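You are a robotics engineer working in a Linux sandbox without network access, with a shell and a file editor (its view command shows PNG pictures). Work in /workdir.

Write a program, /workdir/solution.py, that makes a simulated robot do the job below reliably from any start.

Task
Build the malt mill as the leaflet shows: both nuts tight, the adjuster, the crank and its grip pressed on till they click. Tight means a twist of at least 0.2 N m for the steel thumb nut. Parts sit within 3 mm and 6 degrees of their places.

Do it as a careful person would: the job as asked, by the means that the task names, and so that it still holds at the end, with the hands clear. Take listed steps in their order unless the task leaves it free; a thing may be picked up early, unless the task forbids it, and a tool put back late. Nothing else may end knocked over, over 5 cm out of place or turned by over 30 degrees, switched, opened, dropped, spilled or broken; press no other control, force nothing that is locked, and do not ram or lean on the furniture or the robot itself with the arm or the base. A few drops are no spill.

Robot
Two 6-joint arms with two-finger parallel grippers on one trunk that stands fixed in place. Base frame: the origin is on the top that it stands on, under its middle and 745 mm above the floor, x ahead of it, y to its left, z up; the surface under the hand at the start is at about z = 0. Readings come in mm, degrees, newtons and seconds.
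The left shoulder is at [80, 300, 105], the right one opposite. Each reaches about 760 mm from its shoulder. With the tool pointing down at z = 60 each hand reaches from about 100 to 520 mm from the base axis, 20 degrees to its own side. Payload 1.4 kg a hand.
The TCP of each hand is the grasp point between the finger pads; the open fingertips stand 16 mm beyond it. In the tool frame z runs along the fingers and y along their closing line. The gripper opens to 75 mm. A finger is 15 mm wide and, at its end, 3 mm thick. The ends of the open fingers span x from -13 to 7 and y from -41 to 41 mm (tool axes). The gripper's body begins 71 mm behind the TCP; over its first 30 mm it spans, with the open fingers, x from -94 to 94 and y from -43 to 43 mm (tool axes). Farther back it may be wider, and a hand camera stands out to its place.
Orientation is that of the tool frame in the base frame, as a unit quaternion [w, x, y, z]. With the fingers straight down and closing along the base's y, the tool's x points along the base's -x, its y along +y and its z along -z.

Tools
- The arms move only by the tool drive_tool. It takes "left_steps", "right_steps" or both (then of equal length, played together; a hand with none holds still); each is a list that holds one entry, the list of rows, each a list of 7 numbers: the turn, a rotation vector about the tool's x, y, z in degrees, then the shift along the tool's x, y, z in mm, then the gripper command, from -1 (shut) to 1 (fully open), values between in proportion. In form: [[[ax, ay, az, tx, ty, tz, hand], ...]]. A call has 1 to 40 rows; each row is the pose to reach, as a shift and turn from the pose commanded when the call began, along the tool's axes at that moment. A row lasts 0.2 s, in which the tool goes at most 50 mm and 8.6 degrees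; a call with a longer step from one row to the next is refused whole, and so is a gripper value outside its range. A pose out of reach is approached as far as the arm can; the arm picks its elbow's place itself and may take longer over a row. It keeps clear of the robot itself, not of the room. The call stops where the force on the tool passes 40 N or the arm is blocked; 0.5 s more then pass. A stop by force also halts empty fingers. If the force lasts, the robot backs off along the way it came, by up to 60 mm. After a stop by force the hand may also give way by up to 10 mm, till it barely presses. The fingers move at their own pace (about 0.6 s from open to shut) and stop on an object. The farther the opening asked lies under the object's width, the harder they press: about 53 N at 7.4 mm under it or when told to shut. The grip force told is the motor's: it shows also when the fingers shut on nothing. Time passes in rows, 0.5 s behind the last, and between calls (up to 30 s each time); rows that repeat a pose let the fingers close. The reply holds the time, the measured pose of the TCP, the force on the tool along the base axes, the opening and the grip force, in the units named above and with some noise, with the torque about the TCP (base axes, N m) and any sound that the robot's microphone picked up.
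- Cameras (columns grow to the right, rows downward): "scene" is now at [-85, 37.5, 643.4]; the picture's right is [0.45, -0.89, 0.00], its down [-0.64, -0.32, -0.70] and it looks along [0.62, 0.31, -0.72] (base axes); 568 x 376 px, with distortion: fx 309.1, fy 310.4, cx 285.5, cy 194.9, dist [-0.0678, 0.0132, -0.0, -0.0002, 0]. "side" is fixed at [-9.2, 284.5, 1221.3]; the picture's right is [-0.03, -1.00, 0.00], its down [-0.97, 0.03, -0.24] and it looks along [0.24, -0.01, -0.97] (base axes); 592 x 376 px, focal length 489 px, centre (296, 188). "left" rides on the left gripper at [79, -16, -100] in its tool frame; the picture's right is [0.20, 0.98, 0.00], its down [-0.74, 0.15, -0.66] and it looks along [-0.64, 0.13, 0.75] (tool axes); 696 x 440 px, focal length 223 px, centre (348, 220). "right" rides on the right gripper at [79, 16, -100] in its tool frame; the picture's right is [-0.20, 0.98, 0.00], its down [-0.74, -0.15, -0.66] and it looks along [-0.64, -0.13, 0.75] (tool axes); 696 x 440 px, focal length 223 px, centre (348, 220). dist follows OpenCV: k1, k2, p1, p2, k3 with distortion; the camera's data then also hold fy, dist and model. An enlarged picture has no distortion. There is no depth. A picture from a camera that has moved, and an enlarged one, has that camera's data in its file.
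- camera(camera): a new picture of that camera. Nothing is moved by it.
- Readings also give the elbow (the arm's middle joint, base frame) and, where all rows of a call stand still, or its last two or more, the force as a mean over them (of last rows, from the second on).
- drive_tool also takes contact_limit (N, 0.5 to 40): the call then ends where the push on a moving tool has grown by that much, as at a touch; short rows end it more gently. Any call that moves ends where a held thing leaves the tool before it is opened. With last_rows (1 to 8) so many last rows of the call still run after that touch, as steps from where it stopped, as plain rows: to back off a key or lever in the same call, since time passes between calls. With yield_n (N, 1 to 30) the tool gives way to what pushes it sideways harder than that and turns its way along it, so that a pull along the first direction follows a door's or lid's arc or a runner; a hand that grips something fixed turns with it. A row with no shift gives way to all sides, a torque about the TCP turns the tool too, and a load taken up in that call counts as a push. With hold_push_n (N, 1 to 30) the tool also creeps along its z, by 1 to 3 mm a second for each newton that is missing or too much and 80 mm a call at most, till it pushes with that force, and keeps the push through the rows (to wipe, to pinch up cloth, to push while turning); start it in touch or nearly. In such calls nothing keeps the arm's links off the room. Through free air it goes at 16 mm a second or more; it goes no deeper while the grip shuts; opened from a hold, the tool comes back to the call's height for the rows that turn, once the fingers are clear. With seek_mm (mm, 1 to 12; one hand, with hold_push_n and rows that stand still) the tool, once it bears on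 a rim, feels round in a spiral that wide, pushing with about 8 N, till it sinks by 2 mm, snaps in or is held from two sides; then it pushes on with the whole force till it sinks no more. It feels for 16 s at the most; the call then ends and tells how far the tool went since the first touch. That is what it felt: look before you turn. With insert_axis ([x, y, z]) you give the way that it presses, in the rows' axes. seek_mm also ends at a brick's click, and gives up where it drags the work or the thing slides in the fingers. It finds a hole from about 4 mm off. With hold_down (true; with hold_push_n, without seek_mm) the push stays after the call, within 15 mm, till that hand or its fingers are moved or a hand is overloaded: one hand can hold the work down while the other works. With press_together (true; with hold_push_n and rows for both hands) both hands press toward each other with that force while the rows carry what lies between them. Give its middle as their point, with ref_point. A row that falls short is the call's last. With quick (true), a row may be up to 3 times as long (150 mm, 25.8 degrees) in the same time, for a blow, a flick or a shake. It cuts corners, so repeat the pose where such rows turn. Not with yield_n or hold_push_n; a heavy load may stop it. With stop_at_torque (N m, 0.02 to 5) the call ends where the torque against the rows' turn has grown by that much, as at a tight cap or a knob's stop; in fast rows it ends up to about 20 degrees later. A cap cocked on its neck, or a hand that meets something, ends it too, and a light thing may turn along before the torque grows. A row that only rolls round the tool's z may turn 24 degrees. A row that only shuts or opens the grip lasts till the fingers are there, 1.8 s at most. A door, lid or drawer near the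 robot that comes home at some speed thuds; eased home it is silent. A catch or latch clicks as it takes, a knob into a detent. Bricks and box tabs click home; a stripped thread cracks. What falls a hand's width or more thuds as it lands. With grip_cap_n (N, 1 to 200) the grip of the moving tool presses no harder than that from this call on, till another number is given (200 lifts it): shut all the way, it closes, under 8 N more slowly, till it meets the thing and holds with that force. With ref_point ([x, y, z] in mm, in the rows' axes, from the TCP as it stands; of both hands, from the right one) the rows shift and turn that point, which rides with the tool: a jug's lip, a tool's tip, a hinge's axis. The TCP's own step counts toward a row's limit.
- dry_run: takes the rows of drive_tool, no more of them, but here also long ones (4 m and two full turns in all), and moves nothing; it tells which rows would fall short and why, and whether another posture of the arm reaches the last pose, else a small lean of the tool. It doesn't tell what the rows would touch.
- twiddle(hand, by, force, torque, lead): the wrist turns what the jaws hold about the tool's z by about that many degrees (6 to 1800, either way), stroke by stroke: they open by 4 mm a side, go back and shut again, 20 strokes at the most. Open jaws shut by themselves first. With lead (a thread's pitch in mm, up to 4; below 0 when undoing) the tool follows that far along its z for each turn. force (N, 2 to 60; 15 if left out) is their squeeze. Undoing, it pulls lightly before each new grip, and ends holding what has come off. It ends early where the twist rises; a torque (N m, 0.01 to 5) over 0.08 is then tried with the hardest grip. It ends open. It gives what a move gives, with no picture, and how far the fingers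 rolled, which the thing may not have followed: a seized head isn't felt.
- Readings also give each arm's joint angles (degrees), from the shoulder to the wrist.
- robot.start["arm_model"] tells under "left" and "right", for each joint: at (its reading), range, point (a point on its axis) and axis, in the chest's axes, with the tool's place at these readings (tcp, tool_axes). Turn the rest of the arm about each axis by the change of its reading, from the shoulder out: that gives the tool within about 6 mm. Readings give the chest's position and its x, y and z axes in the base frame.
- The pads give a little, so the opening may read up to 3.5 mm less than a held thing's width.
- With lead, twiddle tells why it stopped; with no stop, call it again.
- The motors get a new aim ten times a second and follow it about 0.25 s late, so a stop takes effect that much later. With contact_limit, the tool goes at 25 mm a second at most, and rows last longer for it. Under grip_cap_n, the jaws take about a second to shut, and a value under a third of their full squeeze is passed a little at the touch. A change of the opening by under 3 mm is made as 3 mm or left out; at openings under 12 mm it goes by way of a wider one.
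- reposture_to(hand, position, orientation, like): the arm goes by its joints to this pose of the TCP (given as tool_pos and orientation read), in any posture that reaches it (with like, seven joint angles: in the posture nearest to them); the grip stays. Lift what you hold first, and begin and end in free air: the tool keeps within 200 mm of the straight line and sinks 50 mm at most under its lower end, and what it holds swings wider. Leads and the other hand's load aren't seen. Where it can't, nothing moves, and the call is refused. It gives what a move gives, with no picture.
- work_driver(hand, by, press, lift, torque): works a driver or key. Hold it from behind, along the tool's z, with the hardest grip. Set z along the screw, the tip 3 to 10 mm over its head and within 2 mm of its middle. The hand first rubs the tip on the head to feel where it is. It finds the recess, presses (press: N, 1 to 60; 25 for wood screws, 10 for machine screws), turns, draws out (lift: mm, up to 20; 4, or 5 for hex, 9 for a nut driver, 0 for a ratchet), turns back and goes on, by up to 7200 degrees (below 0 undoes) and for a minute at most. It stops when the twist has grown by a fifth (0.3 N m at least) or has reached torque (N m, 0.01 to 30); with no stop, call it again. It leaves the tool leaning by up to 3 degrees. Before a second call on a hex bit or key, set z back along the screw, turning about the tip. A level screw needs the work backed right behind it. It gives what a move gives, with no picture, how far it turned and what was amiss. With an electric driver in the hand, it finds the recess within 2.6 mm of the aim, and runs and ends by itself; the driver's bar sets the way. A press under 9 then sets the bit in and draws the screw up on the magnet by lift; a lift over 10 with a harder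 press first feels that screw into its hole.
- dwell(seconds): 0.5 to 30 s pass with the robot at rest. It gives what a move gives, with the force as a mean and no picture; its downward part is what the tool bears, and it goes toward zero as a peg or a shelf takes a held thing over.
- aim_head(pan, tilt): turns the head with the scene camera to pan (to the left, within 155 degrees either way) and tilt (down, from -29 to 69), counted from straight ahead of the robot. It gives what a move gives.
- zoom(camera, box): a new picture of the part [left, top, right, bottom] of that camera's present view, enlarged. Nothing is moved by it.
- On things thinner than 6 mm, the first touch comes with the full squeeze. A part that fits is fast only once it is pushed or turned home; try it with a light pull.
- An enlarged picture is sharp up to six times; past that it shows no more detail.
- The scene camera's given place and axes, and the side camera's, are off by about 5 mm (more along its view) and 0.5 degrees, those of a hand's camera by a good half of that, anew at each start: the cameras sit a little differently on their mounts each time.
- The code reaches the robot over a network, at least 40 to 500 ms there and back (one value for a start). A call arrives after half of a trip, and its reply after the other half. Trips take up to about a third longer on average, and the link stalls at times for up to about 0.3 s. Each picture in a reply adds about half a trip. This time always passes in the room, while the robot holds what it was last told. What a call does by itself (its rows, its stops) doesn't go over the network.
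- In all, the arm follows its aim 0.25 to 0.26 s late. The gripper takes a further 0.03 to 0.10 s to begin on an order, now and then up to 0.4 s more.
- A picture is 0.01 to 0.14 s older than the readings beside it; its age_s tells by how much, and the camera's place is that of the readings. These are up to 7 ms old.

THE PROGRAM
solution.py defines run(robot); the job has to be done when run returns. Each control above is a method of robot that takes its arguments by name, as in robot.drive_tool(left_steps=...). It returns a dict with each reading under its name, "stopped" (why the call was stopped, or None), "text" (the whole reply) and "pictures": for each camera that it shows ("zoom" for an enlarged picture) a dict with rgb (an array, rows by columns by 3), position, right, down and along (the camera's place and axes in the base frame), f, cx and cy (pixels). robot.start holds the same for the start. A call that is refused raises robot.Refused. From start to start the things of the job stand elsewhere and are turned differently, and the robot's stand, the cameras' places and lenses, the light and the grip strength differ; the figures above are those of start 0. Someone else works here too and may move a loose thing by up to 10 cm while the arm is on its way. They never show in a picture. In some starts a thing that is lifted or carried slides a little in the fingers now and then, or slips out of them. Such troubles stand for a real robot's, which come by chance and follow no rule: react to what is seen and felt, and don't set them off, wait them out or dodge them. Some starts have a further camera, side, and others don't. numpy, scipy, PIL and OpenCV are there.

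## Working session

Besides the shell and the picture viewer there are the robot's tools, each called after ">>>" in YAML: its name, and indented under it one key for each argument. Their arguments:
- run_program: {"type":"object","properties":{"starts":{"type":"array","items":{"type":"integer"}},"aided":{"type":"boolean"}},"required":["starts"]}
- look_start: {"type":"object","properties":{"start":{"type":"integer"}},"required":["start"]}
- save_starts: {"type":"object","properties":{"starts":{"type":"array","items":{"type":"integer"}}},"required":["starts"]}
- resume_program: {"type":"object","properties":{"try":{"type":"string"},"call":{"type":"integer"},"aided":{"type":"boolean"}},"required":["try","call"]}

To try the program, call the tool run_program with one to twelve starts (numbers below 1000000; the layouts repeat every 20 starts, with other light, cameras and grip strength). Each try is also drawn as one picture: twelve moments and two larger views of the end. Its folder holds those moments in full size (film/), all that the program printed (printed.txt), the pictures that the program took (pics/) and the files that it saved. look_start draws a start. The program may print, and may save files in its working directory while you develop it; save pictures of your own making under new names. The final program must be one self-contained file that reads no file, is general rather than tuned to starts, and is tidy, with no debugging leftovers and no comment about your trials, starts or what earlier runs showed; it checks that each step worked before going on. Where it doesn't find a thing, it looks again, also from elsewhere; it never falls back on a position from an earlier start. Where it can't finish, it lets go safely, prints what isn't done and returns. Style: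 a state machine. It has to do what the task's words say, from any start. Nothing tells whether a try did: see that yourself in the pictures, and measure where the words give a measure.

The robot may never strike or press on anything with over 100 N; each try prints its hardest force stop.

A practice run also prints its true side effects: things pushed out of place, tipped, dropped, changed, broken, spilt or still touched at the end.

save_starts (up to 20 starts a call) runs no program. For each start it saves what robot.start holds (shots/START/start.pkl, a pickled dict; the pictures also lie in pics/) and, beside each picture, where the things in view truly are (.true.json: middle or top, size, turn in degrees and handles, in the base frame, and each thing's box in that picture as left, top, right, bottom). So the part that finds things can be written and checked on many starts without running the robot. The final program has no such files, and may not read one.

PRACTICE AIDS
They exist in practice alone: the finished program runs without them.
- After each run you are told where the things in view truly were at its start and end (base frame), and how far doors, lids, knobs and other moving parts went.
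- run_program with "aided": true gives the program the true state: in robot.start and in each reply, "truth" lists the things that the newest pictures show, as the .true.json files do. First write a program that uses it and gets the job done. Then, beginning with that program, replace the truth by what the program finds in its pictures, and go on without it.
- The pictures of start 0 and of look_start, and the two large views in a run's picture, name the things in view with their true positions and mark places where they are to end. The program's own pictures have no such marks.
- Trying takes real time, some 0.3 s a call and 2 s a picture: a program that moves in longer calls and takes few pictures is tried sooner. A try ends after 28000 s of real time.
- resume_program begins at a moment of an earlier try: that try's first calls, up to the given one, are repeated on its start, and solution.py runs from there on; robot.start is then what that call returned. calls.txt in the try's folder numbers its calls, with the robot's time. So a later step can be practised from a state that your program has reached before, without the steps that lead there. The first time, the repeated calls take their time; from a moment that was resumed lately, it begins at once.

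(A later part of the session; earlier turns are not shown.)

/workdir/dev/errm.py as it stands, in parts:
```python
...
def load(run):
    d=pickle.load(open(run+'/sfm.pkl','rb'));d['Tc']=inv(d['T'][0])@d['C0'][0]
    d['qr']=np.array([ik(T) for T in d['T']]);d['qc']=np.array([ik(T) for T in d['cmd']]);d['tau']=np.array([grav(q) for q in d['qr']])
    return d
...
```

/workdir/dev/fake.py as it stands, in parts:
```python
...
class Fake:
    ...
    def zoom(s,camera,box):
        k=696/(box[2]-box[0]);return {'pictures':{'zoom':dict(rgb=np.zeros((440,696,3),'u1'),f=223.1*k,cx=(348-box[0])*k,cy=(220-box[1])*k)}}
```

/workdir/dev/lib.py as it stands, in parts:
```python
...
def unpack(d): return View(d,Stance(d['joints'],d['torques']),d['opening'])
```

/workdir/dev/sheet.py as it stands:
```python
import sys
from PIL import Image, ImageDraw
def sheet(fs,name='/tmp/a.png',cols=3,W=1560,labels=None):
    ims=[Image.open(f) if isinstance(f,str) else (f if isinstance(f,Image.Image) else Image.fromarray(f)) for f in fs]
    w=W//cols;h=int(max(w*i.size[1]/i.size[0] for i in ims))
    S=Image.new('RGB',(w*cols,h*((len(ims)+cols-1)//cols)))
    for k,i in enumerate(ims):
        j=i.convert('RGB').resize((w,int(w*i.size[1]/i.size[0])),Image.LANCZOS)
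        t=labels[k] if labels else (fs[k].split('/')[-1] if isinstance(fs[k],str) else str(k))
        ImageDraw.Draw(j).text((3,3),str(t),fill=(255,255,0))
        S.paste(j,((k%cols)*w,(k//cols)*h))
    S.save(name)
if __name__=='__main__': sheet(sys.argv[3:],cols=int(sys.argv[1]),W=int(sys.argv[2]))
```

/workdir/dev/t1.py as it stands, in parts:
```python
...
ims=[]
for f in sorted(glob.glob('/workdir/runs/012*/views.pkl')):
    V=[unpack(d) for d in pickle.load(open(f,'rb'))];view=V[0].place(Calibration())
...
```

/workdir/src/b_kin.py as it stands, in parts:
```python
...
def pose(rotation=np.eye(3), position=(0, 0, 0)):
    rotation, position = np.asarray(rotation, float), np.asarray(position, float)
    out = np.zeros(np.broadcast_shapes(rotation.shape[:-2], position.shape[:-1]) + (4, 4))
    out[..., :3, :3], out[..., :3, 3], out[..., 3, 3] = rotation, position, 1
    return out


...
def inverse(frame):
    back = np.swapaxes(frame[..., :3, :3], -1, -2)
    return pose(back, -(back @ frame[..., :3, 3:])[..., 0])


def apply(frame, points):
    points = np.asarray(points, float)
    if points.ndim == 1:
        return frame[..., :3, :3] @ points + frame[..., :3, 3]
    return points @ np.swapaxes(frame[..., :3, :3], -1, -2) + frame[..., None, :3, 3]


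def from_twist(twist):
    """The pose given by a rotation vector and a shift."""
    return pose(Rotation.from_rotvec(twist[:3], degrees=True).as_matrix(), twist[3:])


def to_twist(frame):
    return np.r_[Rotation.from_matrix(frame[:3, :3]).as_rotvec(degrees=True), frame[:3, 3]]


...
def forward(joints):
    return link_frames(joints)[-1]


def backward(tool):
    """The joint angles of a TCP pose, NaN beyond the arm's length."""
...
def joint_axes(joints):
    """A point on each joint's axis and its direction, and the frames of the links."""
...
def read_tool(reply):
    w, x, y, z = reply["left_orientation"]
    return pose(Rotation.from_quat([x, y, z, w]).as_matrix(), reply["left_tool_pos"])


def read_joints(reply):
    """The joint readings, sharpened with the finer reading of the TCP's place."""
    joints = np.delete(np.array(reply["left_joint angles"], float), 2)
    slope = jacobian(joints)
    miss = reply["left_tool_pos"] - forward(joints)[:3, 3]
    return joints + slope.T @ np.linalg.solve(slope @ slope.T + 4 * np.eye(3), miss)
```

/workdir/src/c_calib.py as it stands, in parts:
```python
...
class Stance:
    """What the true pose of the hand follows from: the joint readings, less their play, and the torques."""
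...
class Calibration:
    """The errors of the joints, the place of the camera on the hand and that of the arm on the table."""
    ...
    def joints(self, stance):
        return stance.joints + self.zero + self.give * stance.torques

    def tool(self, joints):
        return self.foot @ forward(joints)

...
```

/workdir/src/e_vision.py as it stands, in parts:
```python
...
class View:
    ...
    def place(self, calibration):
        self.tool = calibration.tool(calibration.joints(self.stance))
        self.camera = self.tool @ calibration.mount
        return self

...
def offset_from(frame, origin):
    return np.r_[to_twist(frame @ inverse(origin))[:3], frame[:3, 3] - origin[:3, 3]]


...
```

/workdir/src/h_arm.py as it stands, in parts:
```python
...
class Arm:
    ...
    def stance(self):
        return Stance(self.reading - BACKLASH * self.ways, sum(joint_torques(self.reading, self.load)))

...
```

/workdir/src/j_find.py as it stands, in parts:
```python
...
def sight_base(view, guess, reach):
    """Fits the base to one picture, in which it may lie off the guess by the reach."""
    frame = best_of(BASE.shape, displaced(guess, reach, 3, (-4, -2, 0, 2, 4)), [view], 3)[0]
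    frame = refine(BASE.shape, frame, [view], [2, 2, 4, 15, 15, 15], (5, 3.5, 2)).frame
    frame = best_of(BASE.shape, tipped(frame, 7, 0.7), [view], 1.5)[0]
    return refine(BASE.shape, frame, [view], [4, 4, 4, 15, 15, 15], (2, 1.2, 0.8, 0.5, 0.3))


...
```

View /tmp/a.png

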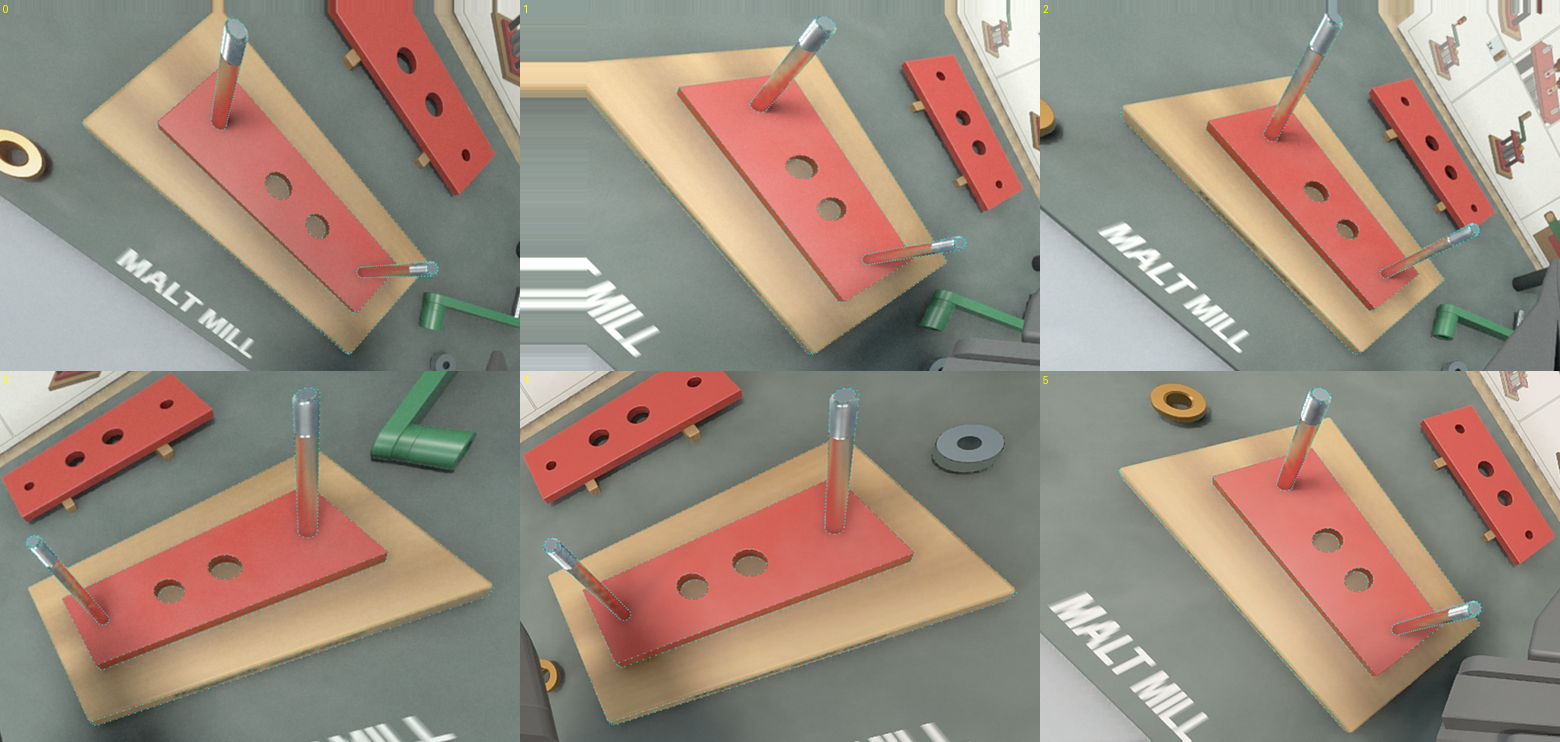

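```bash
cd /workdir/dev && cat > t3.py <<'E'
from lib import *
if not os.path.exists('/tmp/sight.pkl'):
    A=[]
    for f in sorted(glob.glob('/workdir/runs/012*/views.pkl')):
        D=pickle.load(open(f,'rb'));V=[unpack(d) for d in D];cd,B=pickle.load(open(f.replace('views','cal'),'rb'));c=Calibration(**cd);S=[]
        for v,d in zip(V[:12],D):
            r=sight_base(v.place(c),B,6);S.append(dict(q=v.stance.joints,tau=v.stance.torques,ways=d['ways'],err=d['err'],m=inverse(v.camera)@r.frame))
        A.append((cd,B,S))
    pickle.dump(A,open('/tmp/sight.pkl','wb'))
A=pickle.load(open('/tmp/sight.pkl','rb'))
W=1/np.array([.08,.08,.08,.25,.25,.35])
rows=[]
def tw(axis,point,B): return np.r_[axis,np.radians(np.cross(axis,B[:3,3]-point))]
for n,(cd,B,S) in enumerate(A):
    c=Calibration(**cd)
    for s in S:
        q=c.joints(Stance(s['q'],s['tau']));cam=c.tool(q)@c.mount;e=offset_from(cam@s['m'],B);P,X,F=joint_axes(q)
        J=np.array([tw(x,p,B) for p,x in zip(P,X)])
        M=[tw(cam[:3,k],cam[:3,3],B) for k in range(3)]+[np.r_[0,0,0,cam[:3,k]] for k in range(3)]
        own=np.r_[J[1:],J[1:4]*s['tau'][1:4,None],[J[4]*s['tau'][4]],M,np.eye(6)]
        cur=np.r_[c.zero[1:],(c.give-LINK_GIVE)[1:5],to_twist(inverse(CAMERA_MOUNT)@c.mount),to_twist(c.foot)[:2],0,0,0,0]
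        f={};qr=np.radians(s['q']);T=F[-1];g=T[2,:3]
        for j in range(6):
            for nm,val in dict(way=s['ways'][j],sgn=np.tanh(s['tau'][j]/.03),q=qr[j],sin=np.sin(qr[j]),cos=np.cos(qr[j]),s2=np.sin(2*qr[j]),c2=np.cos(2*qr[j]),err=s['err'][j]).items(): f[f'{nm}{j+1}']=J[j]*val
        for k in range(3):
            tq=np.array([np.cross(T[:3,k],-UP)@x for x in X]);f[f'com{k}_45']=(J[3]*.3*tq[3]+J[4]*tq[4]);f[f'com{k}_6']=J[5]*tq[5];f[f'com{k}_5']=J[4]*tq[4]
            if k<2: f[f'sgncom{k}_6']=J[5]*np.tanh(tq[5]*10)
        for l,fr in enumerate(F[:4]):
            for k in range(3): f[f'rot{l}{k}']=tw(fr[:3,k],fr[:3,3],B);f[f'len{l}{k}']=np.r_[0,0,0,fr[:3,k]]
        f['sagbase']=tw(F[0][:3,1],ARM_FOOT*[1,1,0],B)*s['tau'][1]
        rows.append((n,e,own,cur,f,s))
SP=np.array([2,2,2,2,2,.02,.02,.08,.25,.4,.4,.4,3,3,5,1,1,99,99,99,99])
def solve(shared,each,full=False):
    N=len(A);k=21+len(each);H=np.zeros((len(rows)*6+N*k,N*k+len(shared)));y=np.zeros(len(H))
    for i,(n,e,own,cur,f,s) in enumerate(rows):
        H[6*i:6*i+6,n*k:n*k+k]=np.array(list(own)+[f[a] for a,_ in each]).T*W[:,None]
        if shared: H[6*i:6*i+6,N*k:]=np.array([f[a] for a in shared]).T*W[:,None]
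        y[6*i:6*i+6]=-e*W;o=len(rows)*6+n*k;sp=np.r_[SP,[b for _,b in each]];H[o:o+k,n*k:n*k+k]=np.diag(1/sp);y[o:o+21]=-cur/SP
    G=H.T@H+1e-6*np.eye(H.shape[1]);x=np.linalg.solve(G,H.T@y);r=H@x-y
    ev=r@r+np.linalg.slogdet(G)[1]+2*N*sum(np.log(b) for _,b in each)
    if full: return x[N*k:],x[:N*k].reshape(N,k),(r[:len(rows)*6].reshape(-1,6)/W)
    return ev
names=list(rows[0][4]);sh=[];ea=[];print(solve([],[]))
for it in range(10):
    c=[(solve(sh+[a],ea),a,0) for a in names if a not in sh]+[(solve(sh,ea+[(a,.3)]),a,1) for a in names if a not in dict(ea)];c.sort()
    print([(round(v),a,t) for v,a,t in c[:5]]);_,a,t=c[0]
    if t: ea.append((a,.3))
    else: sh.append(a)
    x,p,r=solve(sh,ea,True);print('    ',dict(zip(sh,x.round(2).tolist())),r.std(0))
print(ea);print(p[:,21:].T)
E
OMP_NUM_THREADS=1 python t3.py
```

```text
4234.084841968962
[(3675, 's25', 1), (3750, 'sgn5', 1), (3784, 's25', 0), (3807, 'sgn5', 0), (3920, 'rot22', 1)]
     {} [0.16 0.12 0.14 0.4  0.42 0.6 ]
[(3416, 'sgn2', 1), (3463, 'err6', 1), (3466, 'rot22', 1), (3467, 'sgn2', 0), (3491, 'rot10', 1)]
     {} [0.13 0.11 0.14 0.39 0.41 0.54]
[(3244, 'rot10', 1), (3247, 'rot22', 1), (3255, 'err6', 1), (3298, 'q1', 1), (3301, 'com2_5', 1)]
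     {} [0.13 0.1  0.14 0.33 0.37 0.52]
[(3075, 'err6', 1), (3125, 'com2_5', 1), (3128, 'com2_5', 0), (3136, 'q1', 1), (3145, 'sin1', 1)]
     {} [0.11 0.1  0.13 0.32 0.38 0.49]
[(2931, 'q1', 1), (2952, 'sin1', 1), (2960, 'com2_5', 1), (2961, 'com2_5', 0), (3006, 'err1', 1)]
     {} [0.1  0.1  0.12 0.29 0.35 0.45]
[(2804, 'com2_5', 1), (2805, 'com2_5', 0), (2827, 'q5', 1), (2838, 'cos5', 1), (2852, 'com2_45', 0)]
     {} [0.1  0.09 0.12 0.28 0.35 0.43]
[(2742, 's21', 1), (2769, 'cos1', 1), (2771, 'q5', 1), (2772, 'err3', 1), (2776, 'cos5', 1)]
     {} [0.09 0.09 0.11 0.28 0.31 0.43]
[(2696, 'q5', 1), (2704, 'cos5', 1), (2714, 'cos1', 1), (2715, 'rot22', 1), (2719, 'way1', 0)]
     {} [0.09 0.09 0.1  0.28 0.29 0.42]
[(2668, 'rot22', 1), (2673, 's23', 0), (2675, 'cos1', 1), (2678, 's22', 0), (2680, 'err1', 0)]
     {} [0.09 0.08 0.09 0.3  0.28 0.39]
[(2642, 's23', 0), (2649, 's22', 0), (2653, 'len02', 0), (2654, 'cos1', 1), (2654, 'err1', 0)]
     {'s23': -0.07} [0.09 0.08 0.09 0.29 0.26 0.39]
[('s25', 0.3), ('sgn2', 0.3), ('rot10', 0.3), ('err6', 0.3), ('q1', 0.3), ('com2_5', 0.3), ('s21', 0.3), ('q5', 0.3), ('rot22', 0.3)]
[[ 0.84  0.57  0.42  0.26  0.2   0.4   0.37  0.42  0.11  0.15]
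 [ 0.29  0.18  0.13  0.05  0.06  0.27  0.15  0.3   0.07  0.08]
 [-0.05  0.31 -0.02 -0.19  0.01 -0.3   0.01 -0.07 -0.07 -0.01]
 [-0.55  0.03  0.23 -0.01  0.01  0.05 -0.19  0.07 -0.18  0.07]
 [ 0.81  0.01 -0.02 -0.07  0.17 -0.17  0.4   0.26  0.05  0.01]
 [-0.69 -0.31 -0.11 -0.3  -0.06 -0.79 -0.09 -0.56 -0.14 -0.02]
 [-0.47  0.11  0.09  0.09 -0.04  0.18 -0.19 -0.13  0.02  0.03]
 [ 0.4   0.45  0.25 -0.01  0.22 -0.31  0.4  -0.04 -0.06  0.17]
 [ 0.18  0.03  0.28 -0.08 -0.03  0.08 -0.02  0.01  0.05 -0.02]]
```

```bash
cd /workdir/dev && cat > t4.py <<'E'
exec(open('t3.py').read().split("names=list")[0])
def setf(dx,dy,t0,kf=0):
    for n,e,own,cur,f,s in rows:
        q=s['q'];P,X,F=joint_axes(q);T=F[-1];tau=s['tau']+np.array([np.cross(T[:3,:3]@[dx,dy,0],-UP*6.9)@x for x in X])/1000
        J=[f[f'cos{j+1}']/np.cos(np.radians(q[j])) for j in range(6)]
        for j in range(6): f[f'p{j+1}']=J[j]*np.tanh((tau[j]-kf*s['ways'][j]*[.15,.5,.6,.06,.035,.05][j])/(t0*(1 if j>2 else 5)));f[f't{j+1}']=J[j]*tau[j]
        f['p123']=f['p1']+f['p2']+f['p3'];f['p456']=f['p4']+f['p5']+f['p6'];s['tau2']=tau
ea=[('p5',.4),('p6',.4),('p2',.3),('p1',.2)]
for dx,dy in[(0,0),(10,0),(20,0),(-10,0),(10,-3),(10,3),(5,0)]:
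    for t0 in(.01,.03,.08,.2):
        setf(dx,dy,t0,0);a=solve([],ea);setf(dx,dy,t0,1);print(dx,dy,t0,round(a),round(solve([],ea)),end=' | ')
    print()
E
OMP_NUM_THREADS=1 python t4.py
```

```text
0 0 0.01 3501 3792 | 0 0 0.03 3392 3693 | 0 0 0.08 3365 3608 | 0 0 0.2 3523 3657 | 
10 0 0.01 3665 3744 | 10 0 0.03 3639 3653 | 10 0 0.08 3550 3611 | 10 0 0.2 3594 3664 | 
20 0 0.01 3821 3776 | 20 0 0.03 3807 3785 | 20 0 0.08 3753 3762 | 20 0 0.2 3732 3755 | 
-10 0 0.01 3620 3827 | -10 0 0.03 3545 3761 | -10 0 0.08 3471 3722 | -10 0 0.2 3606 3750 | 
10 -3 0.01 3679 3694 | 10 -3 0.03 3646 3666 | 10 -3 0.08 3557 3622 | 10 -3 0.2 3597 3675 | 
10 3 0.01 3661 3767 | 10 3 0.03 3634 3633 | 10 3 0.08 3541 3595 | 10 3 0.2 3592 3654 | 
5 0 0.01 3631 3748 | 5 0 0.03 3525 3625 | 5 0 0.08 3436 3577 | 5 0 0.2 3538 3646 | 
```

```bash
cd /workdir/dev && cat > t5.py <<'E'
exec(open('t4.py').read().split("ea=[('p5'")[0])
setf(0,0,.05)
names=list(rows[0][4]);sh=['p5'];ea=[('p5',.4)];print(solve(sh,ea))
for it in range(10):
    c=[(solve(sh+[a],ea),a,0) for a in names if a not in sh]+[(solve(sh,ea+[(a,.3)]),a,1) for a in names if a not in dict(ea)];c.sort()
    print([(round(v),a,t) for v,a,t in c[:5]]);_,a,t=c[0]
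    if t: ea.append((a,.3))
    else: sh.append(a)
    x,p,r=solve(sh,ea,True);print('    ',dict(zip(sh,x.round(2).tolist())),r.std(0))
print(ea);print(p[:,21:].T)
for r in rows[:12]: print(r[5]['tau'],r[5]['err'])
E
OMP_NUM_THREADS=1 python t5.py
```

```text
3735.2905727603898
[(3370, 'p2', 1), (3370, 'p123', 1), (3457, 'sgn2', 1), (3472, 'p2', 0), (3472, 'p123', 0)]
     {'p5': 0.21} [0.13 0.11 0.14 0.39 0.41 0.55]
[(3168, 'err6', 1), (3191, 'rot22', 1), (3248, 'rot10', 1), (3258, 'sin5', 1), (3287, 'rot00', 1)]
     {'p5': 0.21} [0.11 0.11 0.12 0.39 0.41 0.51]
[(3020, 'rot22', 1), (3037, 'rot10', 1), (3052, 'q1', 1), (3065, 'sin5', 1), (3072, 'sin1', 1)]
     {'p5': 0.2} [0.11 0.1  0.12 0.35 0.38 0.46]
[(2880, 'q1', 1), (2902, 'sin1', 1), (2933, 'err1', 1), (2946, 'rot00', 1), (2958, 'q1', 0)]
     {'p5': 0.18} [0.1  0.09 0.11 0.31 0.35 0.42]
[(2815, 'com2_5', 0), (2816, 't5', 0), (2818, 'com2_5', 1), (2822, 'q5', 1), (2839, 'com2_45', 0)]
     {'p5': 0.22, 'com2_5': -0.37} [0.1  0.09 0.11 0.32 0.36 0.4 ]
[(2756, 's25', 1), (2766, 's25', 0), (2777, 'rot12', 1), (2781, 's21', 1), (2782, 'rot00', 1)]
     {'p5': 0.07, 'com2_5': -0.48} [0.1  0.09 0.11 0.3  0.33 0.38]
[(2707, 's21', 1), (2723, 'cos1', 1), (2729, 's23', 0), (2729, 'q5', 1), (2730, 'err1', 1)]
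     {'p5': 0.04, 'com2_5': -0.51} [0.09 0.09 0.1  0.31 0.3  0.37]
[(2661, 'q5', 1), (2666, 'cos5', 1), (2677, 'cos1', 1), (2680, 's23', 0), (2683, 'com2_5', 1)]
     {'p5': 0.04, 'com2_5': -0.43} [0.09 0.08 0.1  0.3  0.29 0.36]
[(2631, 'cos1', 1), (2635, 's23', 0), (2643, 's22', 0), (2644, 'cos3', 0), (2644, 'len02', 0)]
     {'p5': 0.05, 'com2_5': -0.42} [0.09 0.08 0.09 0.28 0.28 0.36]
[(2607, 's23', 0), (2613, 's22', 0), (2615, 'len02', 0), (2616, 'cos3', 0), (2617, 'com2_6', 0)]
     {'p5': 0.05, 'com2_5': -0.41, 's23': -0.06} [0.09 0.08 0.09 0.28 0.26 0.36]
[('p5', 0.4), ('p2', 0.3), ('err6', 0.3), ('rot22', 0.3), ('q1', 0.3), ('s25', 0.3), ('s21', 0.3), ('q5', 0.3), ('cos1', 0.3)]
[[ 0.05  0.06 -0.31  0.02 -0.07  0.19 -0.17  0.09  0.12  0.01]
 [ 0.36  0.17  0.15  0.05  0.06  0.29  0.16  0.31  0.08  0.08]
 [-0.57  0.01  0.23  0.01  0.01  0.06 -0.2   0.09 -0.16  0.07]
 [ 0.17 -0.05  0.27  0.01 -0.03  0.2  -0.02  0.01  0.08 -0.02]
 [ 0.81  0.18  0.01 -0.04  0.12 -0.1   0.35  0.24  0.02 -0.03]
 [ 0.66  0.55  0.82  0.18  0.24  0.03  0.55  0.19 -0.1   0.08]
 [-0.46 -0.04  0.04  0.06 -0.04  0.14 -0.2  -0.11  0.04  0.04]
 [ 0.5   0.53  0.2  -0.09 -0.01 -0.16  0.19  0.03 -0.15 -0.03]
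 [ 0.15 -0.34  0.09 -0.08 -0.19  0.22 -0.19  0.19  0.05 -0.06]]
[ 0.    4.85  4.94  0.62 -0.27 -0.  ] [ 0.03  0.06  0.11 -0.06  0.18 -0.05]
[0.   3.95 5.15 0.62 0.01 0.  ] [-0.09 -0.28  0.45 -0.09 -0.22 -0.03]
[ 0.    0.85  5.87  1.08  0.02 -0.  ] [ 0.03  0.04  0.32 -0.27 -0.02 -0.1 ]
[ 0.   -0.39  4.86  0.76 -0.12 -0.  ] [-0.29 -0.02 -0.59  0.67  0.07 -0.02]
[ 0.    1.11  5.89  0.88 -0.27  0.  ] [-0.02 -0.24  0.58 -0.74  0.08 -0.35]
[ 0.    0.6   5.14  0.12 -0.42 -0.  ] [ 0.53  0.28 -0.23  0.8   0.06  1.97]
[ 0.    2.67  5.14  0.39  0.12 -0.  ] [ 0.03  0.07 -0.08  0.24  0.01  0.21]
[0.   1.43 6.09 1.13 0.08 0.  ] [-0.05 -0.27  0.05  0.02 -0.06  0.2 ]
[ 0.    1.74  5.15  0.8  -0.1   0.  ] [-0.07  0.45 -0.66  0.44  0.16  0.27]
[0.   0.73 5.18 0.33 0.25 0.  ] [-0.18 -0.09  0.17  0.52 -0.03 -0.3 ]
[ 0.    0.04  5.89  0.93  0.25 -0.  ] [-0.45  0.38 -0.24  0.41 -0.4  -0.54]
[ 0.    6.31  5.04 -0.01  0.38 -0.  ] [ 0.05 -0.19  0.55 -0.64  0.29  0.29]
```

```bash
cd /workdir/dev && cat ../runs/012_start0/pics/010_zoom.json; cat > t6.py <<'E'
from lib import *
for s in (0,22):
    D=pickle.load(open(f'/workdir/runs/012_start{s}/views.pkl','rb'));F=sorted(glob.glob(f'/workdir/runs/012_start{s}/pics/*zoom.json'))
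    for d,f in list(zip(D,F))[:14]:
        j=json.load(open(f));cam=pose(np.array([j['right'],j['down'],j['along']]).T,j['position']);cam[:3,:3]=Rotation.from_matrix(cam[:3,:3]).as_matrix()
        q=backward(cam@inverse(CAMERA_MOUNT));print(q-(d['joints']+BACKLASH*d['ways']),d['err'],d['ways'].astype(int))
E
python t6.py
```

```text
{"position": [304.9, 459.9, 347.7], "right": [0.8737, 0.2275, 0.4299], "down": [-0.1126, -0.7653, 0.6339], "along": [0.4732, -0.6022, -0.643], "f": 397.2, "cx": 599.9, "cy": 354.4, "age_s": 0.02}[ 0.15  0.08 -0.07  0.12  0.1   0.25] [ 0.03  0.06  0.11 -0.06  0.18 -0.05] [ 1 -1  1 -1  1 -1]
[ 0.3  -0.1   0.23 -0.1   0.15  0.24] [-0.09 -0.28  0.45 -0.09 -0.22 -0.03] [-1 -1  1 -1 -1 -1]
[ 0.32 -0.15  0.11  0.04  0.13  0.01] [ 0.03  0.04  0.32 -0.27 -0.02 -0.1 ] [-1 -1  1 -1 -1 -1]
[0.5  0.05 0.05 0.12 0.25 0.48] [-0.29 -0.02 -0.59  0.67  0.07 -0.02] [ 1 -1 -1  1  1 -1]
[ 0.36  0.15 -0.06  0.34  0.18  0.5 ] [-0.02 -0.24  0.58 -0.74  0.08 -0.35] [ 1  1  1 -1  1  1]
[ 0.49  0.44 -0.03  0.49 -0.01  0.43] [ 0.53  0.28 -0.23  0.8   0.06  1.97] [ 1  1 -1  1  1  1]
[ 0.14 -0.01  0.08 -0.15  0.11  0.18] [ 0.03  0.07 -0.08  0.24  0.01  0.21] [-1  1 -1  1 -1  1]
[ 0.22 -0.1   0.07  0.01  0.19  0.13] [-0.05 -0.27  0.05  0.02 -0.06  0.2 ] [-1 -1  1 -1 -1  1]
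[ 0.26 -0.13  0.1   0.06  0.17  0.2 ] [-0.07  0.45 -0.66  0.44  0.16  0.27] [ 1  1 -1  1  1  1]
[ 0.09 -0.2   0.14  0.07  0.09  0.07] [-0.18 -0.09  0.17  0.52 -0.03 -0.3 ] [-1 -1  1  1 -1  1]
[-0.25 -0.19  0.07  0.25 -0.09 -0.28] [-0.45  0.38 -0.24  0.41 -0.4  -0.54] [-1 -1  1 -1 -1 -1]
[-0.   -0.16  0.23 -0.2   0.09  0.09] [ 0.05 -0.19  0.55 -0.64  0.29  0.29] [ 1  1 -1  1  1 -1]
[ 0.07  0.09 -0.01 -0.05  0.05 -0.02] [ 0.08 -0.14 -0.36  0.21  0.16 -0.14] [ 1 -1  1 -1  1  1]
[ 0.12 -0.02  0.06 -0.01  0.11  0.13] [ 0.03  0.35 -0.46  0.27  0.    0.18] [-1  1 -1  1 -1 -1]
[-0.19  0.1  -0.04  0.15 -0.04 -0.08] [ 0.17 -0.19  0.19 -0.24 -0.13  0.56] [ 1 -1  1 -1 -1  1]
[-0.45  0.   -0.01  0.11 -0.34 -0.19] [-0.11  0.1  -0.15 -0.1  -0.05 -0.28] [ 1 -1  1 -1  1  1]
[-0.36  0.2  -0.05  0.29 -0.11 -0.49] [-0.26  0.03 -0.24  0.24 -0.43 -0.37] [-1  1 -1  1 -1 -1]
[-0.28  0.12  0.01  0.23 -0.2  -0.26] [-0.    0.17  0.14 -0.05  0.13  0.1 ] [-1 -1  1 -1 -1  1]
[-0.4  -0.04  0.04  0.09 -0.14 -0.19] [ 0.04  0.06 -0.32  0.2   0.18 -0.14] [ 1  1 -1  1  1 -1]
[-0.37 -0.15  0.16 -0.09 -0.2  -0.14] [-0.18 -0.17  0.14 -0.4   0.07  0.1 ] [ 1 -1 -1 -1  1  1]
[-0.15 -0.03  0.06  0.   -0.14 -0.11] [ 0.16  0.21 -0.    0.31  0.22 -0.05] [ 1  1  1  1  1 -1]
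[-0.07 -0.03  0.06  0.08 -0.06  0.2 ] [ 0.12  0.17 -0.04 -0.14 -0.03 -0.13] [ 1 -1  1 -1  1 -1]
[ 0.4  -0.18  0.09  0.25  0.22  0.07] [ 0.4  -0.23  0.03 -0.09  0.63 -0.72] [ 1  1 -1  1  1  1]
[-0.3  -0.09 -0.04  0.1  -0.14 -0.08] [-0.11  0.09 -0.29  0.21 -0.07 -0.06] [-1 -1 -1  1 -1 -1]
[-0.25  0.02 -0.03  0.02 -0.22 -0.04] [-0.12 -0.08  0.31 -0.25 -0.2   0.03] [-1  1  1 -1 -1  1]
[-0.11  0.06 -0.2   0.09 -0.15 -0.04] [ 0.2   0.42 -0.67  0.51  0.22  0.04] [ 1  1 -1  1  1  1]
[-0.17 -0.3   0.28  0.01 -0.01  0.14] [ 0.09 -0.3   0.15 -0.11 -0.    0.28] [ 1 -1  1 -1 -1  1]
[-0.17 -0.25  0.34 -0.17 -0.06  0.07] [-0.17  0.    0.19 -0.21 -0.25  0.09] [-1  1 -1 -1 -1 -1]
```

```bash
cd /workdir/dev && cat > t6.py <<'E'
from lib import *
A=pickle.load(open('/tmp/sight.pkl','rb'));Ms=[]
def campose(j):
    cam=pose(np.array([j['right'],j['down'],j['along']]).T,j['position']);cam[:3,:3]=Rotation.from_matrix(cam[:3,:3]).as_matrix();return cam
for f0,(cd,B,S) in zip(sorted(glob.glob('/workdir/runs/012*/views.pkl')),A):
    D=pickle.load(open(f0,'rb'));F=sorted(glob.glob(f0.replace('views.pkl','pics/*zoom.json')))
    C=[campose(json.load(open(f))) for f in F]
    M=np.array([to_twist(inverse(CAMERA_MOUNT)@inverse(forward(d['joints']+BACKLASH*d['ways']))@c) for d,c in zip(D,C)]);print(M.mean(0),M.std(0))
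    mount=CAMERA_MOUNT@from_twist(M.mean(0))
    for s,c in zip(S,C): s['q']=backward(c@inverse(mount))-BACKLASH*s['ways']
pickle.dump(A,open('/tmp/sight2.pkl','wb'))
E
python t6.py; sed -i "s#A=pickle.load(open('/tmp/sight.pkl','rb'))#A=pickle.load(open(os.environ.get('S','/tmp/sight.pkl'),'rb'))#" t3.py; S=/tmp/sight2.pkl OMP_NUM_THREADS=1 python t5.py | head -31
```

```text
[-0.04 -0.04  0.02  0.49  0.12  0.06] [0.05 0.11 0.1  0.63 0.63 0.52]
[-0.02  0.02 -0.04 -0.26  0.33  0.7 ] [0.05 0.04 0.05 0.45 0.7  0.42]
[-0.05  0.05 -0.11 -0.13  0.53  0.24] [0.06 0.08 0.12 0.38 0.6  0.45]
[ 0.03  0.03 -0.03  0.11  0.54 -0.03] [0.06 0.09 0.07 0.49 0.48 0.5 ]
[-0.02  0.01 -0.06  0.35  0.03  0.1 ] [0.05 0.06 0.05 0.55 0.56 0.38]
[-0.03 -0.01 -0.06  0.23 -0.03  0.18] [0.06 0.06 0.06 0.42 0.42 0.41]
[-0.05  0.03 -0.1   0.36  0.68 -0.1 ] [0.07 0.07 0.07 0.7  0.62 0.43]
[-0.02  0.03 -0.14  0.31  0.39 -0.05] [0.06 0.09 0.04 0.59 0.53 0.49]
[-0.05 -0.02 -0.12 -0.35  0.42  0.5 ] [0.09 0.09 0.07 0.51 0.71 0.43]
[-0.04  0.07 -0.17 -0.23  0.23  0.68] [0.06 0.08 0.05 0.39 0.7  0.41]
3256.600504768444
[(2937, 'p2', 1), (2937, 'p123', 1), (2994, 'sgn2', 1), (2998, 'p2', 0), (2998, 'p123', 0)]
     {'p5': 0.18} [0.11 0.1  0.11 0.36 0.39 0.51]
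[(2837, 'err6', 1), (2842, 'rot22', 1), (2870, 's25', 1), (2876, 'sin1', 1), (2877, 'q1', 1)]
     {'p5': 0.18} [0.09 0.1  0.1  0.36 0.37 0.48]
[(2757, 'q1', 1), (2762, 'rot22', 1), (2764, 'sin1', 1), (2781, 'rot10', 1), (2782, 'cos1', 1)]
     {'p5': 0.17} [0.09 0.1  0.09 0.32 0.36 0.45]
[(2668, 'rot22', 1), (2695, 'q5', 1), (2699, 'rot10', 1), (2705, 'cos1', 1), (2706, 'rot20', 1)]
     {'p5': 0.16} [0.09 0.09 0.09 0.29 0.35 0.4 ]
[(2603, 'q5', 1), (2620, 'cos5', 1), (2621, 'rot12', 1), (2623, 't5', 0), (2623, 'com2_5', 1)]
     {'p5': 0.18} [0.09 0.08 0.09 0.28 0.34 0.39]
[(2556, 's25', 1), (2559, 's25', 0), (2562, 'rot12', 1), (2573, 'err1', 1), (2578, 's21', 1)]
     {'p5': 0.04} [0.09 0.08 0.09 0.27 0.3  0.37]
[(2520, 's21', 1), (2531, 'com2_5', 0), (2531, 't5', 0), (2531, 'cos1', 1), (2532, 'com2_5', 1)]
     {'p5': 0.04} [0.09 0.07 0.09 0.26 0.27 0.37]
[(2494, 'com2_5', 0), (2495, 'com2_5', 1), (2495, 't5', 0), (2497, 'cos1', 1), (2505, 's22', 0)]
     {'p5': 0.02, 'com2_5': -0.34} [0.08 0.08 0.08 0.26 0.27 0.35]
[(2476, 'cos1', 1), (2479, 'way5', 0), (2481, 'com2_6', 0), (2481, 'p1', 0), (2481, 'p6', 0)]
     {'p5': 0.02, 'com2_5': -0.33} [0.08 0.07 0.07 0.26 0.27 0.35]
[(2451, 'rot12', 1), (2462, 'com2_6', 0), (2462, 'p1', 0), (2462, 'p6', 0), (2462, 'sgn1', 0)]
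     {'p5': 0.07, 'com2_5': -0.32} [0.08 0.08 0.07 0.24 0.25 0.35]
[('p5', 0.4), ('p2', 0.3), ('err6', 0.3), ('q1', 0.3), ('rot22', 0.3), ('q5', 0.3), ('s25', 0.3), ('s21', 0.3), ('cos1', 0.3), ('rot12', 0.3)]
[[-0.03  0.09  0.03 -0.06 -0.11  0.07 -0.17 -0.02  0.1   0.1 ]
 [ 0.35  0.18  0.14  0.07  0.09  0.26  0.21  0.29  0.12  0.07]
 [-0.39 -0.02  0.18 -0.04 -0.04 -0.01 -0.11  0.11 -0.14 -0.07]
 [ 0.57  0.18 -0.12 -0.02  0.15 -0.16  0.28  0.24 -0.01  0.04]
 [ 0.15 -0.1   0.12  0.   -0.04  0.13 -0.04  0.03  0.04 -0.08]
 [ 0.49  0.39  0.26  0.02  0.11 -0.1   0.24  0.15  0.01  0.11]
 [ 0.68  0.31  0.37  0.25  0.24  0.09  0.53  0.29 -0.06  0.04]
 [-0.25 -0.06  0.19  0.04 -0.01  0.2  -0.15 -0.1   0.05  0.  ]
 [ 0.05 -0.28  0.45  0.13 -0.15  0.19 -0.09  0.11  0.05  0.08]
```

```bash
cd /workdir/dev && head -c 1500 ../runs/012_start0/calls.txt; python - <<'E'
from lib import *
for r in ('007_start0','007_start24'):
    L=pickle.load(open(f'/workdir/runs/{r}/log.pkl','rb'));print(type(L),len(L),type(L[0]),L[0].keys() if isinstance(L[0],dict) else [type(x) for x in L[0]])
E
cat e2.py
```

```text
1 0.8 s reposture_to
2 3.5 s drive_tool
3 5.9 s drive_tool
4 8.2 s drive_tool
5 12.8 s drive_tool
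6 13.0 s zoom
7 15.9 s drive_tool
8 16.1 s zoom
9 18.8 s drive_tool
10 19.0 s zoom
11 22.4 s drive_tool
12 22.6 s zoom
13 25.9 s drive_tool
14 26.2 s zoom
15 28.7 s drive_tool
16 28.9 s zoom
17 34.4 s drive_tool
18 34.6 s zoom
19 39.2 s drive_tool
20 39.4 s zoom
21 42.5 s drive_tool
22 42.7 s zoom
23 46.1 s drive_tool
24 46.3 s zoom
25 49.5 s drive_tool
26 49.7 s zoom
27 52.9 s drive_tool
28 53.1 s zoom
29 59.2 s drive_tool
30 59.4 s zoom
31 62.2 s drive_tool
32 62.4 s zoom
33 65.6 s drive_tool
34 65.9 s zoom
35 69.0 s drive_tool
36 69.1 s zoom
37 72.0 s drive_tool
38 72.2 s zoom
39 75.0 s drive_tool
40 75.2 s zoom
41 78.8 s drive_tool
42 79.0 s zoom
43 81.9 s drive_tool
44 82.0 s zoom
45 84.9 s drive_tool
46 85.1 s zoom
47 87.9 s drive_tool
48 88.1 s zoom
49 91.0 s drive_tool
50 91.2 s zoom
51 94.0 s drive_tool
52 94.2 s zoom
53 97.5 s drive_tool
54 97.6 s zoom
55 100.5 s drive_tool
56 100.7 s zoom
57 103.5 s drive_tool
58 103.7 s zoom
59 106.7 s drive_tool
60 106.9 s zoom
61 109.5 s drive_tool
62 109.7 s zoom
63 112.6 s drive_tool
64 112.8 s zoom
<class 'list'> 231 <class 'dict'> dict_keys(['name', 'tag', 'args', 'reply', 'cmd'])
<class 'list'> 213 <class 'dict'> dict_keys(['name', 'tag', 'args', 'reply', 'cmd'])
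def safe(q):
    if np.any(q<LO+3) or np.any(q>HI-3): return False
    T,S,E,J,W=fk(q,full=True)
    for p,r in (([0,0,0],50),([79,-16,-100],30),([-44,0,-85],100)):
        x=(T@[*p,1])[:3]
        if x[2]-r<165 or x[0]+r>530 or x[1]-r<-50 or np.hypot(x[0]+30,x[1])<r+120 or np.hypot(x[0]-60,x[1]-300)<r+90: return False
    return q[1]>-35 and q[2]<125
def zoom_at(g,c,k,p,half):
    v=p[:3]-k['position'];z=v@k['along'];u=k['cx']+k['f']*v@k['right']/z;w=k['cy']+k['f']*v@k['down']/z;a=k['f']*half/z
    H,W=k['rgb'].shape[:2];u=np.clip(u,1.57*a,W-1.57*a);w=np.clip(w,a,H-a)
    return g.call('zoom',tag=c,camera=c,box=[int(u-1.57*a),int(w-a),int(u+1.57*a),int(w+a)])
def run(robot):
    g=Rig(robot);np.set_printoptions(precision=1,suppress=True);rng=np.random.default_rng(1)
    q=g.q['left'].copy();q[1]=-5;q[2]=75;q[3]=75
    g.sync('left',g.q['left']+[0,-12,-5,-4,0,0]);g.goq('left',q)
    k=robot.start['pictures']['side']
    if abs(k['position'][2]-1221)<5:
      for qq in ([0,-30,110,-4,90,0],[0,-30,110,-4,90,90],[0,-30,110,-4,90,-90]):
        for gr in (1,-1):
            g.g['left']=gr;g.goq('left',qq);g.goq('left',qq)
            zoom_at(g,'side',k,g.T['left']@[-10,0,-100,1],140)
    g.g['left']=1;g.goq('left',q)
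    n=0
    while n<70:
        q=rng.uniform([-55,-30,40,-20,15,-115],[35,50,120,86,165,115])
        if n%3==2: q=g.q['left']+rng.uniform(-6,6,6)
        if not all(safe(g.q['left']+(q-g.q['left'])*t) for t in np.linspace(.05,1,20)): continue
        T=fk(q);c=(T@[79,-16,-100,1])[:3];a=T[:3,:3]@[-.77,.15,.62]
        v=np.array([480,330,60])-c
        if a@v/np.linalg.norm(v)<.8: continue
        r=g.goq('left',q)
        if r['stopped']: print(r['stopped']);break
        g.call('dwell',seconds=.5);g.call('camera',tag='cal',camera='left');n+=1
    g.save()
```

```bash
cd /workdir/dev && python - <<'E'
from lib import *
def campose(j):
    cam=pose(np.array([j['right'],j['down'],j['along']]).T,j['position']);cam[:3,:3]=Rotation.from_matrix(cam[:3,:3]).as_matrix();return cam
for r in ('007_start0','007_start24'):
    L=pickle.load(open(f'/workdir/runs/{r}/log.pkl','rb'));a=[];b=[];c=[];Q=[];d=[]
    for i,l in enumerate(L):
        if l['tag']=='cal':
            rp=L[i-1]['reply'];q=np.delete(rp['left_joint angles'],2);T=read_tool(rp);C=campose(l['reply']['pictures']['left']);Q.append(q)
            a.append(to_twist(inverse(forward(q))@T));b.append(to_twist(inverse(CAMERA_MOUNT)@inverse(T)@C));c.append(to_twist(inverse(CAMERA_MOUNT)@inverse(forward(q))@C));d.append(backward(T)-q)
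    for n,x in (('fk->tool',a),('tool->cam',b),('fk->cam',c),('ik(T)-q',d)): print(n,np.mean(x,0),np.std(x,0))
    Q=np.array(Q);d=np.array(d);print(np.linalg.lstsq(np.c_[np.radians(Q),np.ones(len(Q))],d,rcond=None)[0])
    print(rp['left_joint angles'],rp['left_tool_pos'],rp['left_orientation'])
E
```

```text
fk->tool [ 0.   -0.01 -0.01 -0.02 -0.04 -0.05] [0.06 0.05 0.06 0.23 0.21 0.23]
tool->cam [-0.03  0.01  0.02  0.04  0.   -0.02] [0.05 0.05 0.05 0.58 0.61 0.36]
fk->cam [-0.04  0.01  0.01 -0.    0.03 -0.04] [0.04 0.05 0.04 0.59 0.62 0.36]
ik(T)-q [-0.    0.01 -0.03  0.02  0.01  0.01] [0.05 0.06 0.08 0.09 0.07 0.09]
[[ 0.01 -0.    0.02 -0.02  0.01  0.02]
 [-0.03 -0.01 -0.1   0.13 -0.06 -0.03]
 [-0.01  0.01 -0.06  0.09 -0.01 -0.  ]
 [ 0.02  0.03 -0.    0.01 -0.02  0.1 ]
 [-0.02  0.01 -0.02  0.02 -0.02 -0.03]
 [-0.01  0.   -0.01  0.01 -0.01 -0.03]
 [ 0.01 -0.07  0.09 -0.14  0.07 -0.05]]
[17.2, -9.8, 0.0, 115.3, 12.3, 93.7, 75.6] [468.1, 140.4, 235.1] [0.377, -0.431, 0.739, -0.355]
fk->tool [ 0.    0.01 -0.01 -0.   -0.01 -0.04] [0.06 0.05 0.05 0.21 0.18 0.25]
tool->cam [-0.04  0.01 -0.1   0.   -0.08  0.17] [0.05 0.05 0.04 0.52 0.67 0.37]
fk->cam [-0.04  0.02 -0.11 -0.01 -0.04  0.14] [0.04 0.06 0.04 0.51 0.7  0.4 ]
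ik(T)-q [-0.    0.01 -0.01  0.02 -0.01  0.01] [0.05 0.06 0.08 0.09 0.07 0.07]
[[-0.01 -0.02 -0.02 -0.   -0.   -0.05]
 [-0.04 -0.05  0.06 -0.05 -0.02  0.07]
 [-0.02 -0.06  0.05 -0.07  0.03  0.07]
 [-0.01 -0.    0.01 -0.03  0.01  0.01]
 [ 0.02  0.02 -0.    0.02  0.01  0.03]
 [ 0.    0.   -0.    0.   -0.    0.01]
 [ 0.01  0.06 -0.08  0.12 -0.09 -0.13]]
[17.3, -9.8, 0.0, 115.5, 12.2, 94.1, 75.8] [467.8, 140.6, 233.5] [0.376, -0.434, 0.738, -0.353]
```

```bash
cd /workdir/dev && python - <<'E'
from lib import *
def campose(j):
    cam=pose(np.array([j['right'],j['down'],j['along']]).T,j['position']);cam[:3,:3]=Rotation.from_matrix(cam[:3,:3]).as_matrix();return cam
for r in ('007_start0','007_start24'):
    L=pickle.load(open(f'/workdir/runs/{r}/log.pkl','rb'));c=[];Q=[];R=[];TT=[]
    for i,l in enumerate(L):
        if l['tag']=='cal':
            rp=L[i-1]['reply'];q=read_joints(rp);T=forward(q);C=campose(l['reply']['pictures']['left']);Q.append(q);TT.append(T)
            c.append(C[:3,3]-apply(T,CAMERA_MOUNT[:3,3]));R.append(C[:3,:3]@(T@CAMERA_MOUNT)[:3,:3].T)
    c=np.array(c);TT=np.array(TT);Q=np.array(Q);print('base axes',c.mean(0),c.std(0))
    P=apply(TT,CAMERA_MOUNT[:3,3])
    for n,X in (('pos',P/300),('rot',TT[:,:3,:3].reshape(-1,9)),('q',np.radians(Q)),('both',np.c_[P/300,TT[:,:3,:3].reshape(-1,9)])):
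        X=np.c_[X,np.ones(len(X))];w=np.linalg.lstsq(X,c,rcond=None)[0];print(n,(c-X@w).std(0))
    print(np.c_[Q,c][:12])
    print(l['reply']['pictures']['left']['position'],l['reply']['pictures']['left']['right'])
E
```

```text
base axes [-0.28 -0.71 -0.3 ] [0.19 0.31 0.18]
pos [0.18 0.23 0.15]
rot [0.13 0.13 0.11]
q [0.18 0.14 0.18]
both [0.13 0.13 0.1 ]
[[ -28.9   -21.84   98.63   49.54  106.01 -106.79   -0.23   -1.16   -0.45]
 [ -35.42    3.49   76.43   74.14   62.61 -109.89   -0.43   -0.86   -0.14]
 [ -33.99    4.36   71.51   77.33   65.9  -105.29   -0.4    -0.72    0.01]
 [   9.21   14.36   74.08   76.8   143.21  -64.5    -0.05   -1.02   -0.59]
 [ -15.74   -7.89   92.68   80.28  136.12  -48.61   -0.12   -1.35   -0.07]
 [ -12.05   -9.89   90.89   75.99  135.62  -53.31    0.14   -1.42   -0.33]
 [ -26.41    6.93   68.2    59.18  131.99 -111.2    -0.35   -1.18   -0.49]
 [ -26.29   14.84   57.77   76.4    21.78   86.9    -0.15   -0.54   -0.72]
 [ -28.23   11.87   62.97   71.09   16.69   90.5    -0.42   -0.36   -0.43]
 [   6.4     5.35   79.28   84.42   77.09  113.2    -0.11   -0.44   -0.23]
 [  -1.03  -23.06   94.13   63.8    21.22   88.6    -0.     -0.38   -0.43]
 [   1.46  -24.22   94.58   65.9    21.59   85.8     0.13   -0.49   -0.53]]
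[360.2  82.4 275.4] [-0.43  0.18 -0.88]
base axes [-0.03 -0.77 -0.33] [0.2  0.3  0.17]
pos [0.19 0.23 0.15]
rot [0.16 0.12 0.14]
q [0.18 0.13 0.16]
both [0.15 0.11 0.13]
[[ -28.8   -21.89   98.71   49.7   105.9  -106.9    -0.14   -1.1    -0.29]
 [ -35.37    3.23   76.74   74.02   62.79 -110.     -0.19   -0.73   -0.45]
 [ -33.98    4.01   71.94   76.93   66.1  -105.      0.22   -1.2    -0.15]
 [   9.41   14.52   73.91   77.29  143.19  -64.2     0.08   -1.42   -0.38]
 [ -15.99   -7.48   91.79   80.68  135.9   -49.3     0.34   -1.14   -0.38]
 [ -12.41   -9.42   90.2    76.21  135.11  -53.6    -0.01   -1.07   -0.59]
 [ -25.84    7.24   67.64   60.02  132.5  -110.5     0.04   -1.11   -0.48]
 [ -26.31   15.19   57.32   77.22   21.8    86.19   -0.01   -0.26   -0.39]
 [ -28.35   11.88   62.48   72.49   16.79   89.6    -0.12   -0.61   -0.37]
 [   6.62    5.28   79.68   83.9    77.29  113.3    -0.14   -0.63   -0.58]
 [  -0.72  -22.72   93.47   63.69   21.59   89.      0.13   -0.37   -0.49]
 [   1.44  -24.08   94.41   65.7    21.81   86.1    -0.05   -0.59   -0.4 ]]
[361.   81.9 274.1] [-0.44  0.18 -0.88]
```

```bash
cd /workdir/dev && python - <<'E'
from lib import *
def campose(j):
    cam=pose(np.array([j['right'],j['down'],j['along']]).T,j['position']);cam[:3,:3]=Rotation.from_matrix(cam[:3,:3]).as_matrix();return cam
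def fit(T,C,n):
    T=np.array(T);C=np.array(C);c=C[:,:3,3]-T[:,:3,3];X=np.concatenate([T[:,:3,:3],np.tile(np.eye(3),(len(T),1,1))],2).reshape(-1,6);w=np.linalg.lstsq(X,c.ravel(),rcond=None)[0]
    r=(c.ravel()-X@w).reshape(-1,3);print(n,w,r.std(0),np.array([to_twist(inverse(CAMERA_MOUNT)@inverse(t)@k)[:3] for t,k in zip(T,C)]).mean(0));return r
for r in ('007_start0','007_start24'):
    L=pickle.load(open(f'/workdir/runs/{r}/log.pkl','rb'));I=[i for i,l in enumerate(L) if l['tag']=='cal']
    fit([forward(read_joints(L[i-1]['reply'])) for i in I],[campose(L[i]['reply']['pictures']['left']) for i in I],r)
for f0 in sorted(glob.glob('/workdir/runs/012*/views.pkl')):
    D=pickle.load(open(f0,'rb'));F=sorted(glob.glob(f0.replace('views.pkl','pics/*zoom.json')))
    fit([forward(d['joints']+BACKLASH*d['ways']) for d in D],[campose(json.load(open(f))) for f in F],f0[14:25])
E
```

```text
007_start0 [  78.71  -16.34 -100.16   -0.19   -0.82   -0.48] [0.14 0.14 0.12] [-0.03  0.01  0.01]
007_start24 [  78.68  -16.32 -100.07    0.02   -0.88   -0.45] [0.16 0.13 0.14] [-0.03  0.02 -0.11]
012_start0/ [ 78.71 -16.15 -99.87  -0.27  -0.76  -0.23] [0.4  0.51 0.28] [-0.04 -0.04  0.02]
012_start12 [  78.64  -16.29 -100.02    0.32    0.92   -0.51] [0.27 0.3  0.19] [-0.02  0.02 -0.04]
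012_start22 [  78.73  -16.26 -100.24    0.12    0.78   -0.34] [0.22 0.3  0.29] [-0.05  0.05 -0.11]
012_start29 [  78.82  -16.38 -100.12   -0.6     0.29   -0.44] [0.27 0.35 0.2 ] [ 0.03  0.03 -0.03]
012_start3/ [ 78.68 -16.27 -99.97  -0.07  -0.78  -0.39] [0.28 0.18 0.28] [-0.02  0.01 -0.06]
012_start38 [  78.73  -16.28 -100.27    0.47   -0.64   -0.51] [0.19 0.15 0.2 ] [-0.03 -0.01 -0.06]
012_start45 [  78.66  -16.3  -100.09   -0.92   -0.11   -0.44] [0.38 0.25 0.22] [-0.05  0.03 -0.1 ]
012_start57 [ 78.72 -16.37 -99.95  -0.7   -0.49  -0.33] [0.3  0.3  0.22] [-0.02  0.03 -0.14]
012_start66 [  78.72  -16.42 -100.16    0.1     0.96   -0.63] [0.19 0.2  0.19] [-0.05 -0.02 -0.12]
012_start8/ [ 78.71 -16.29 -99.92   0.38   0.88  -0.43] [0.23 0.3  0.18] [-0.04  0.07 -0.17]
```

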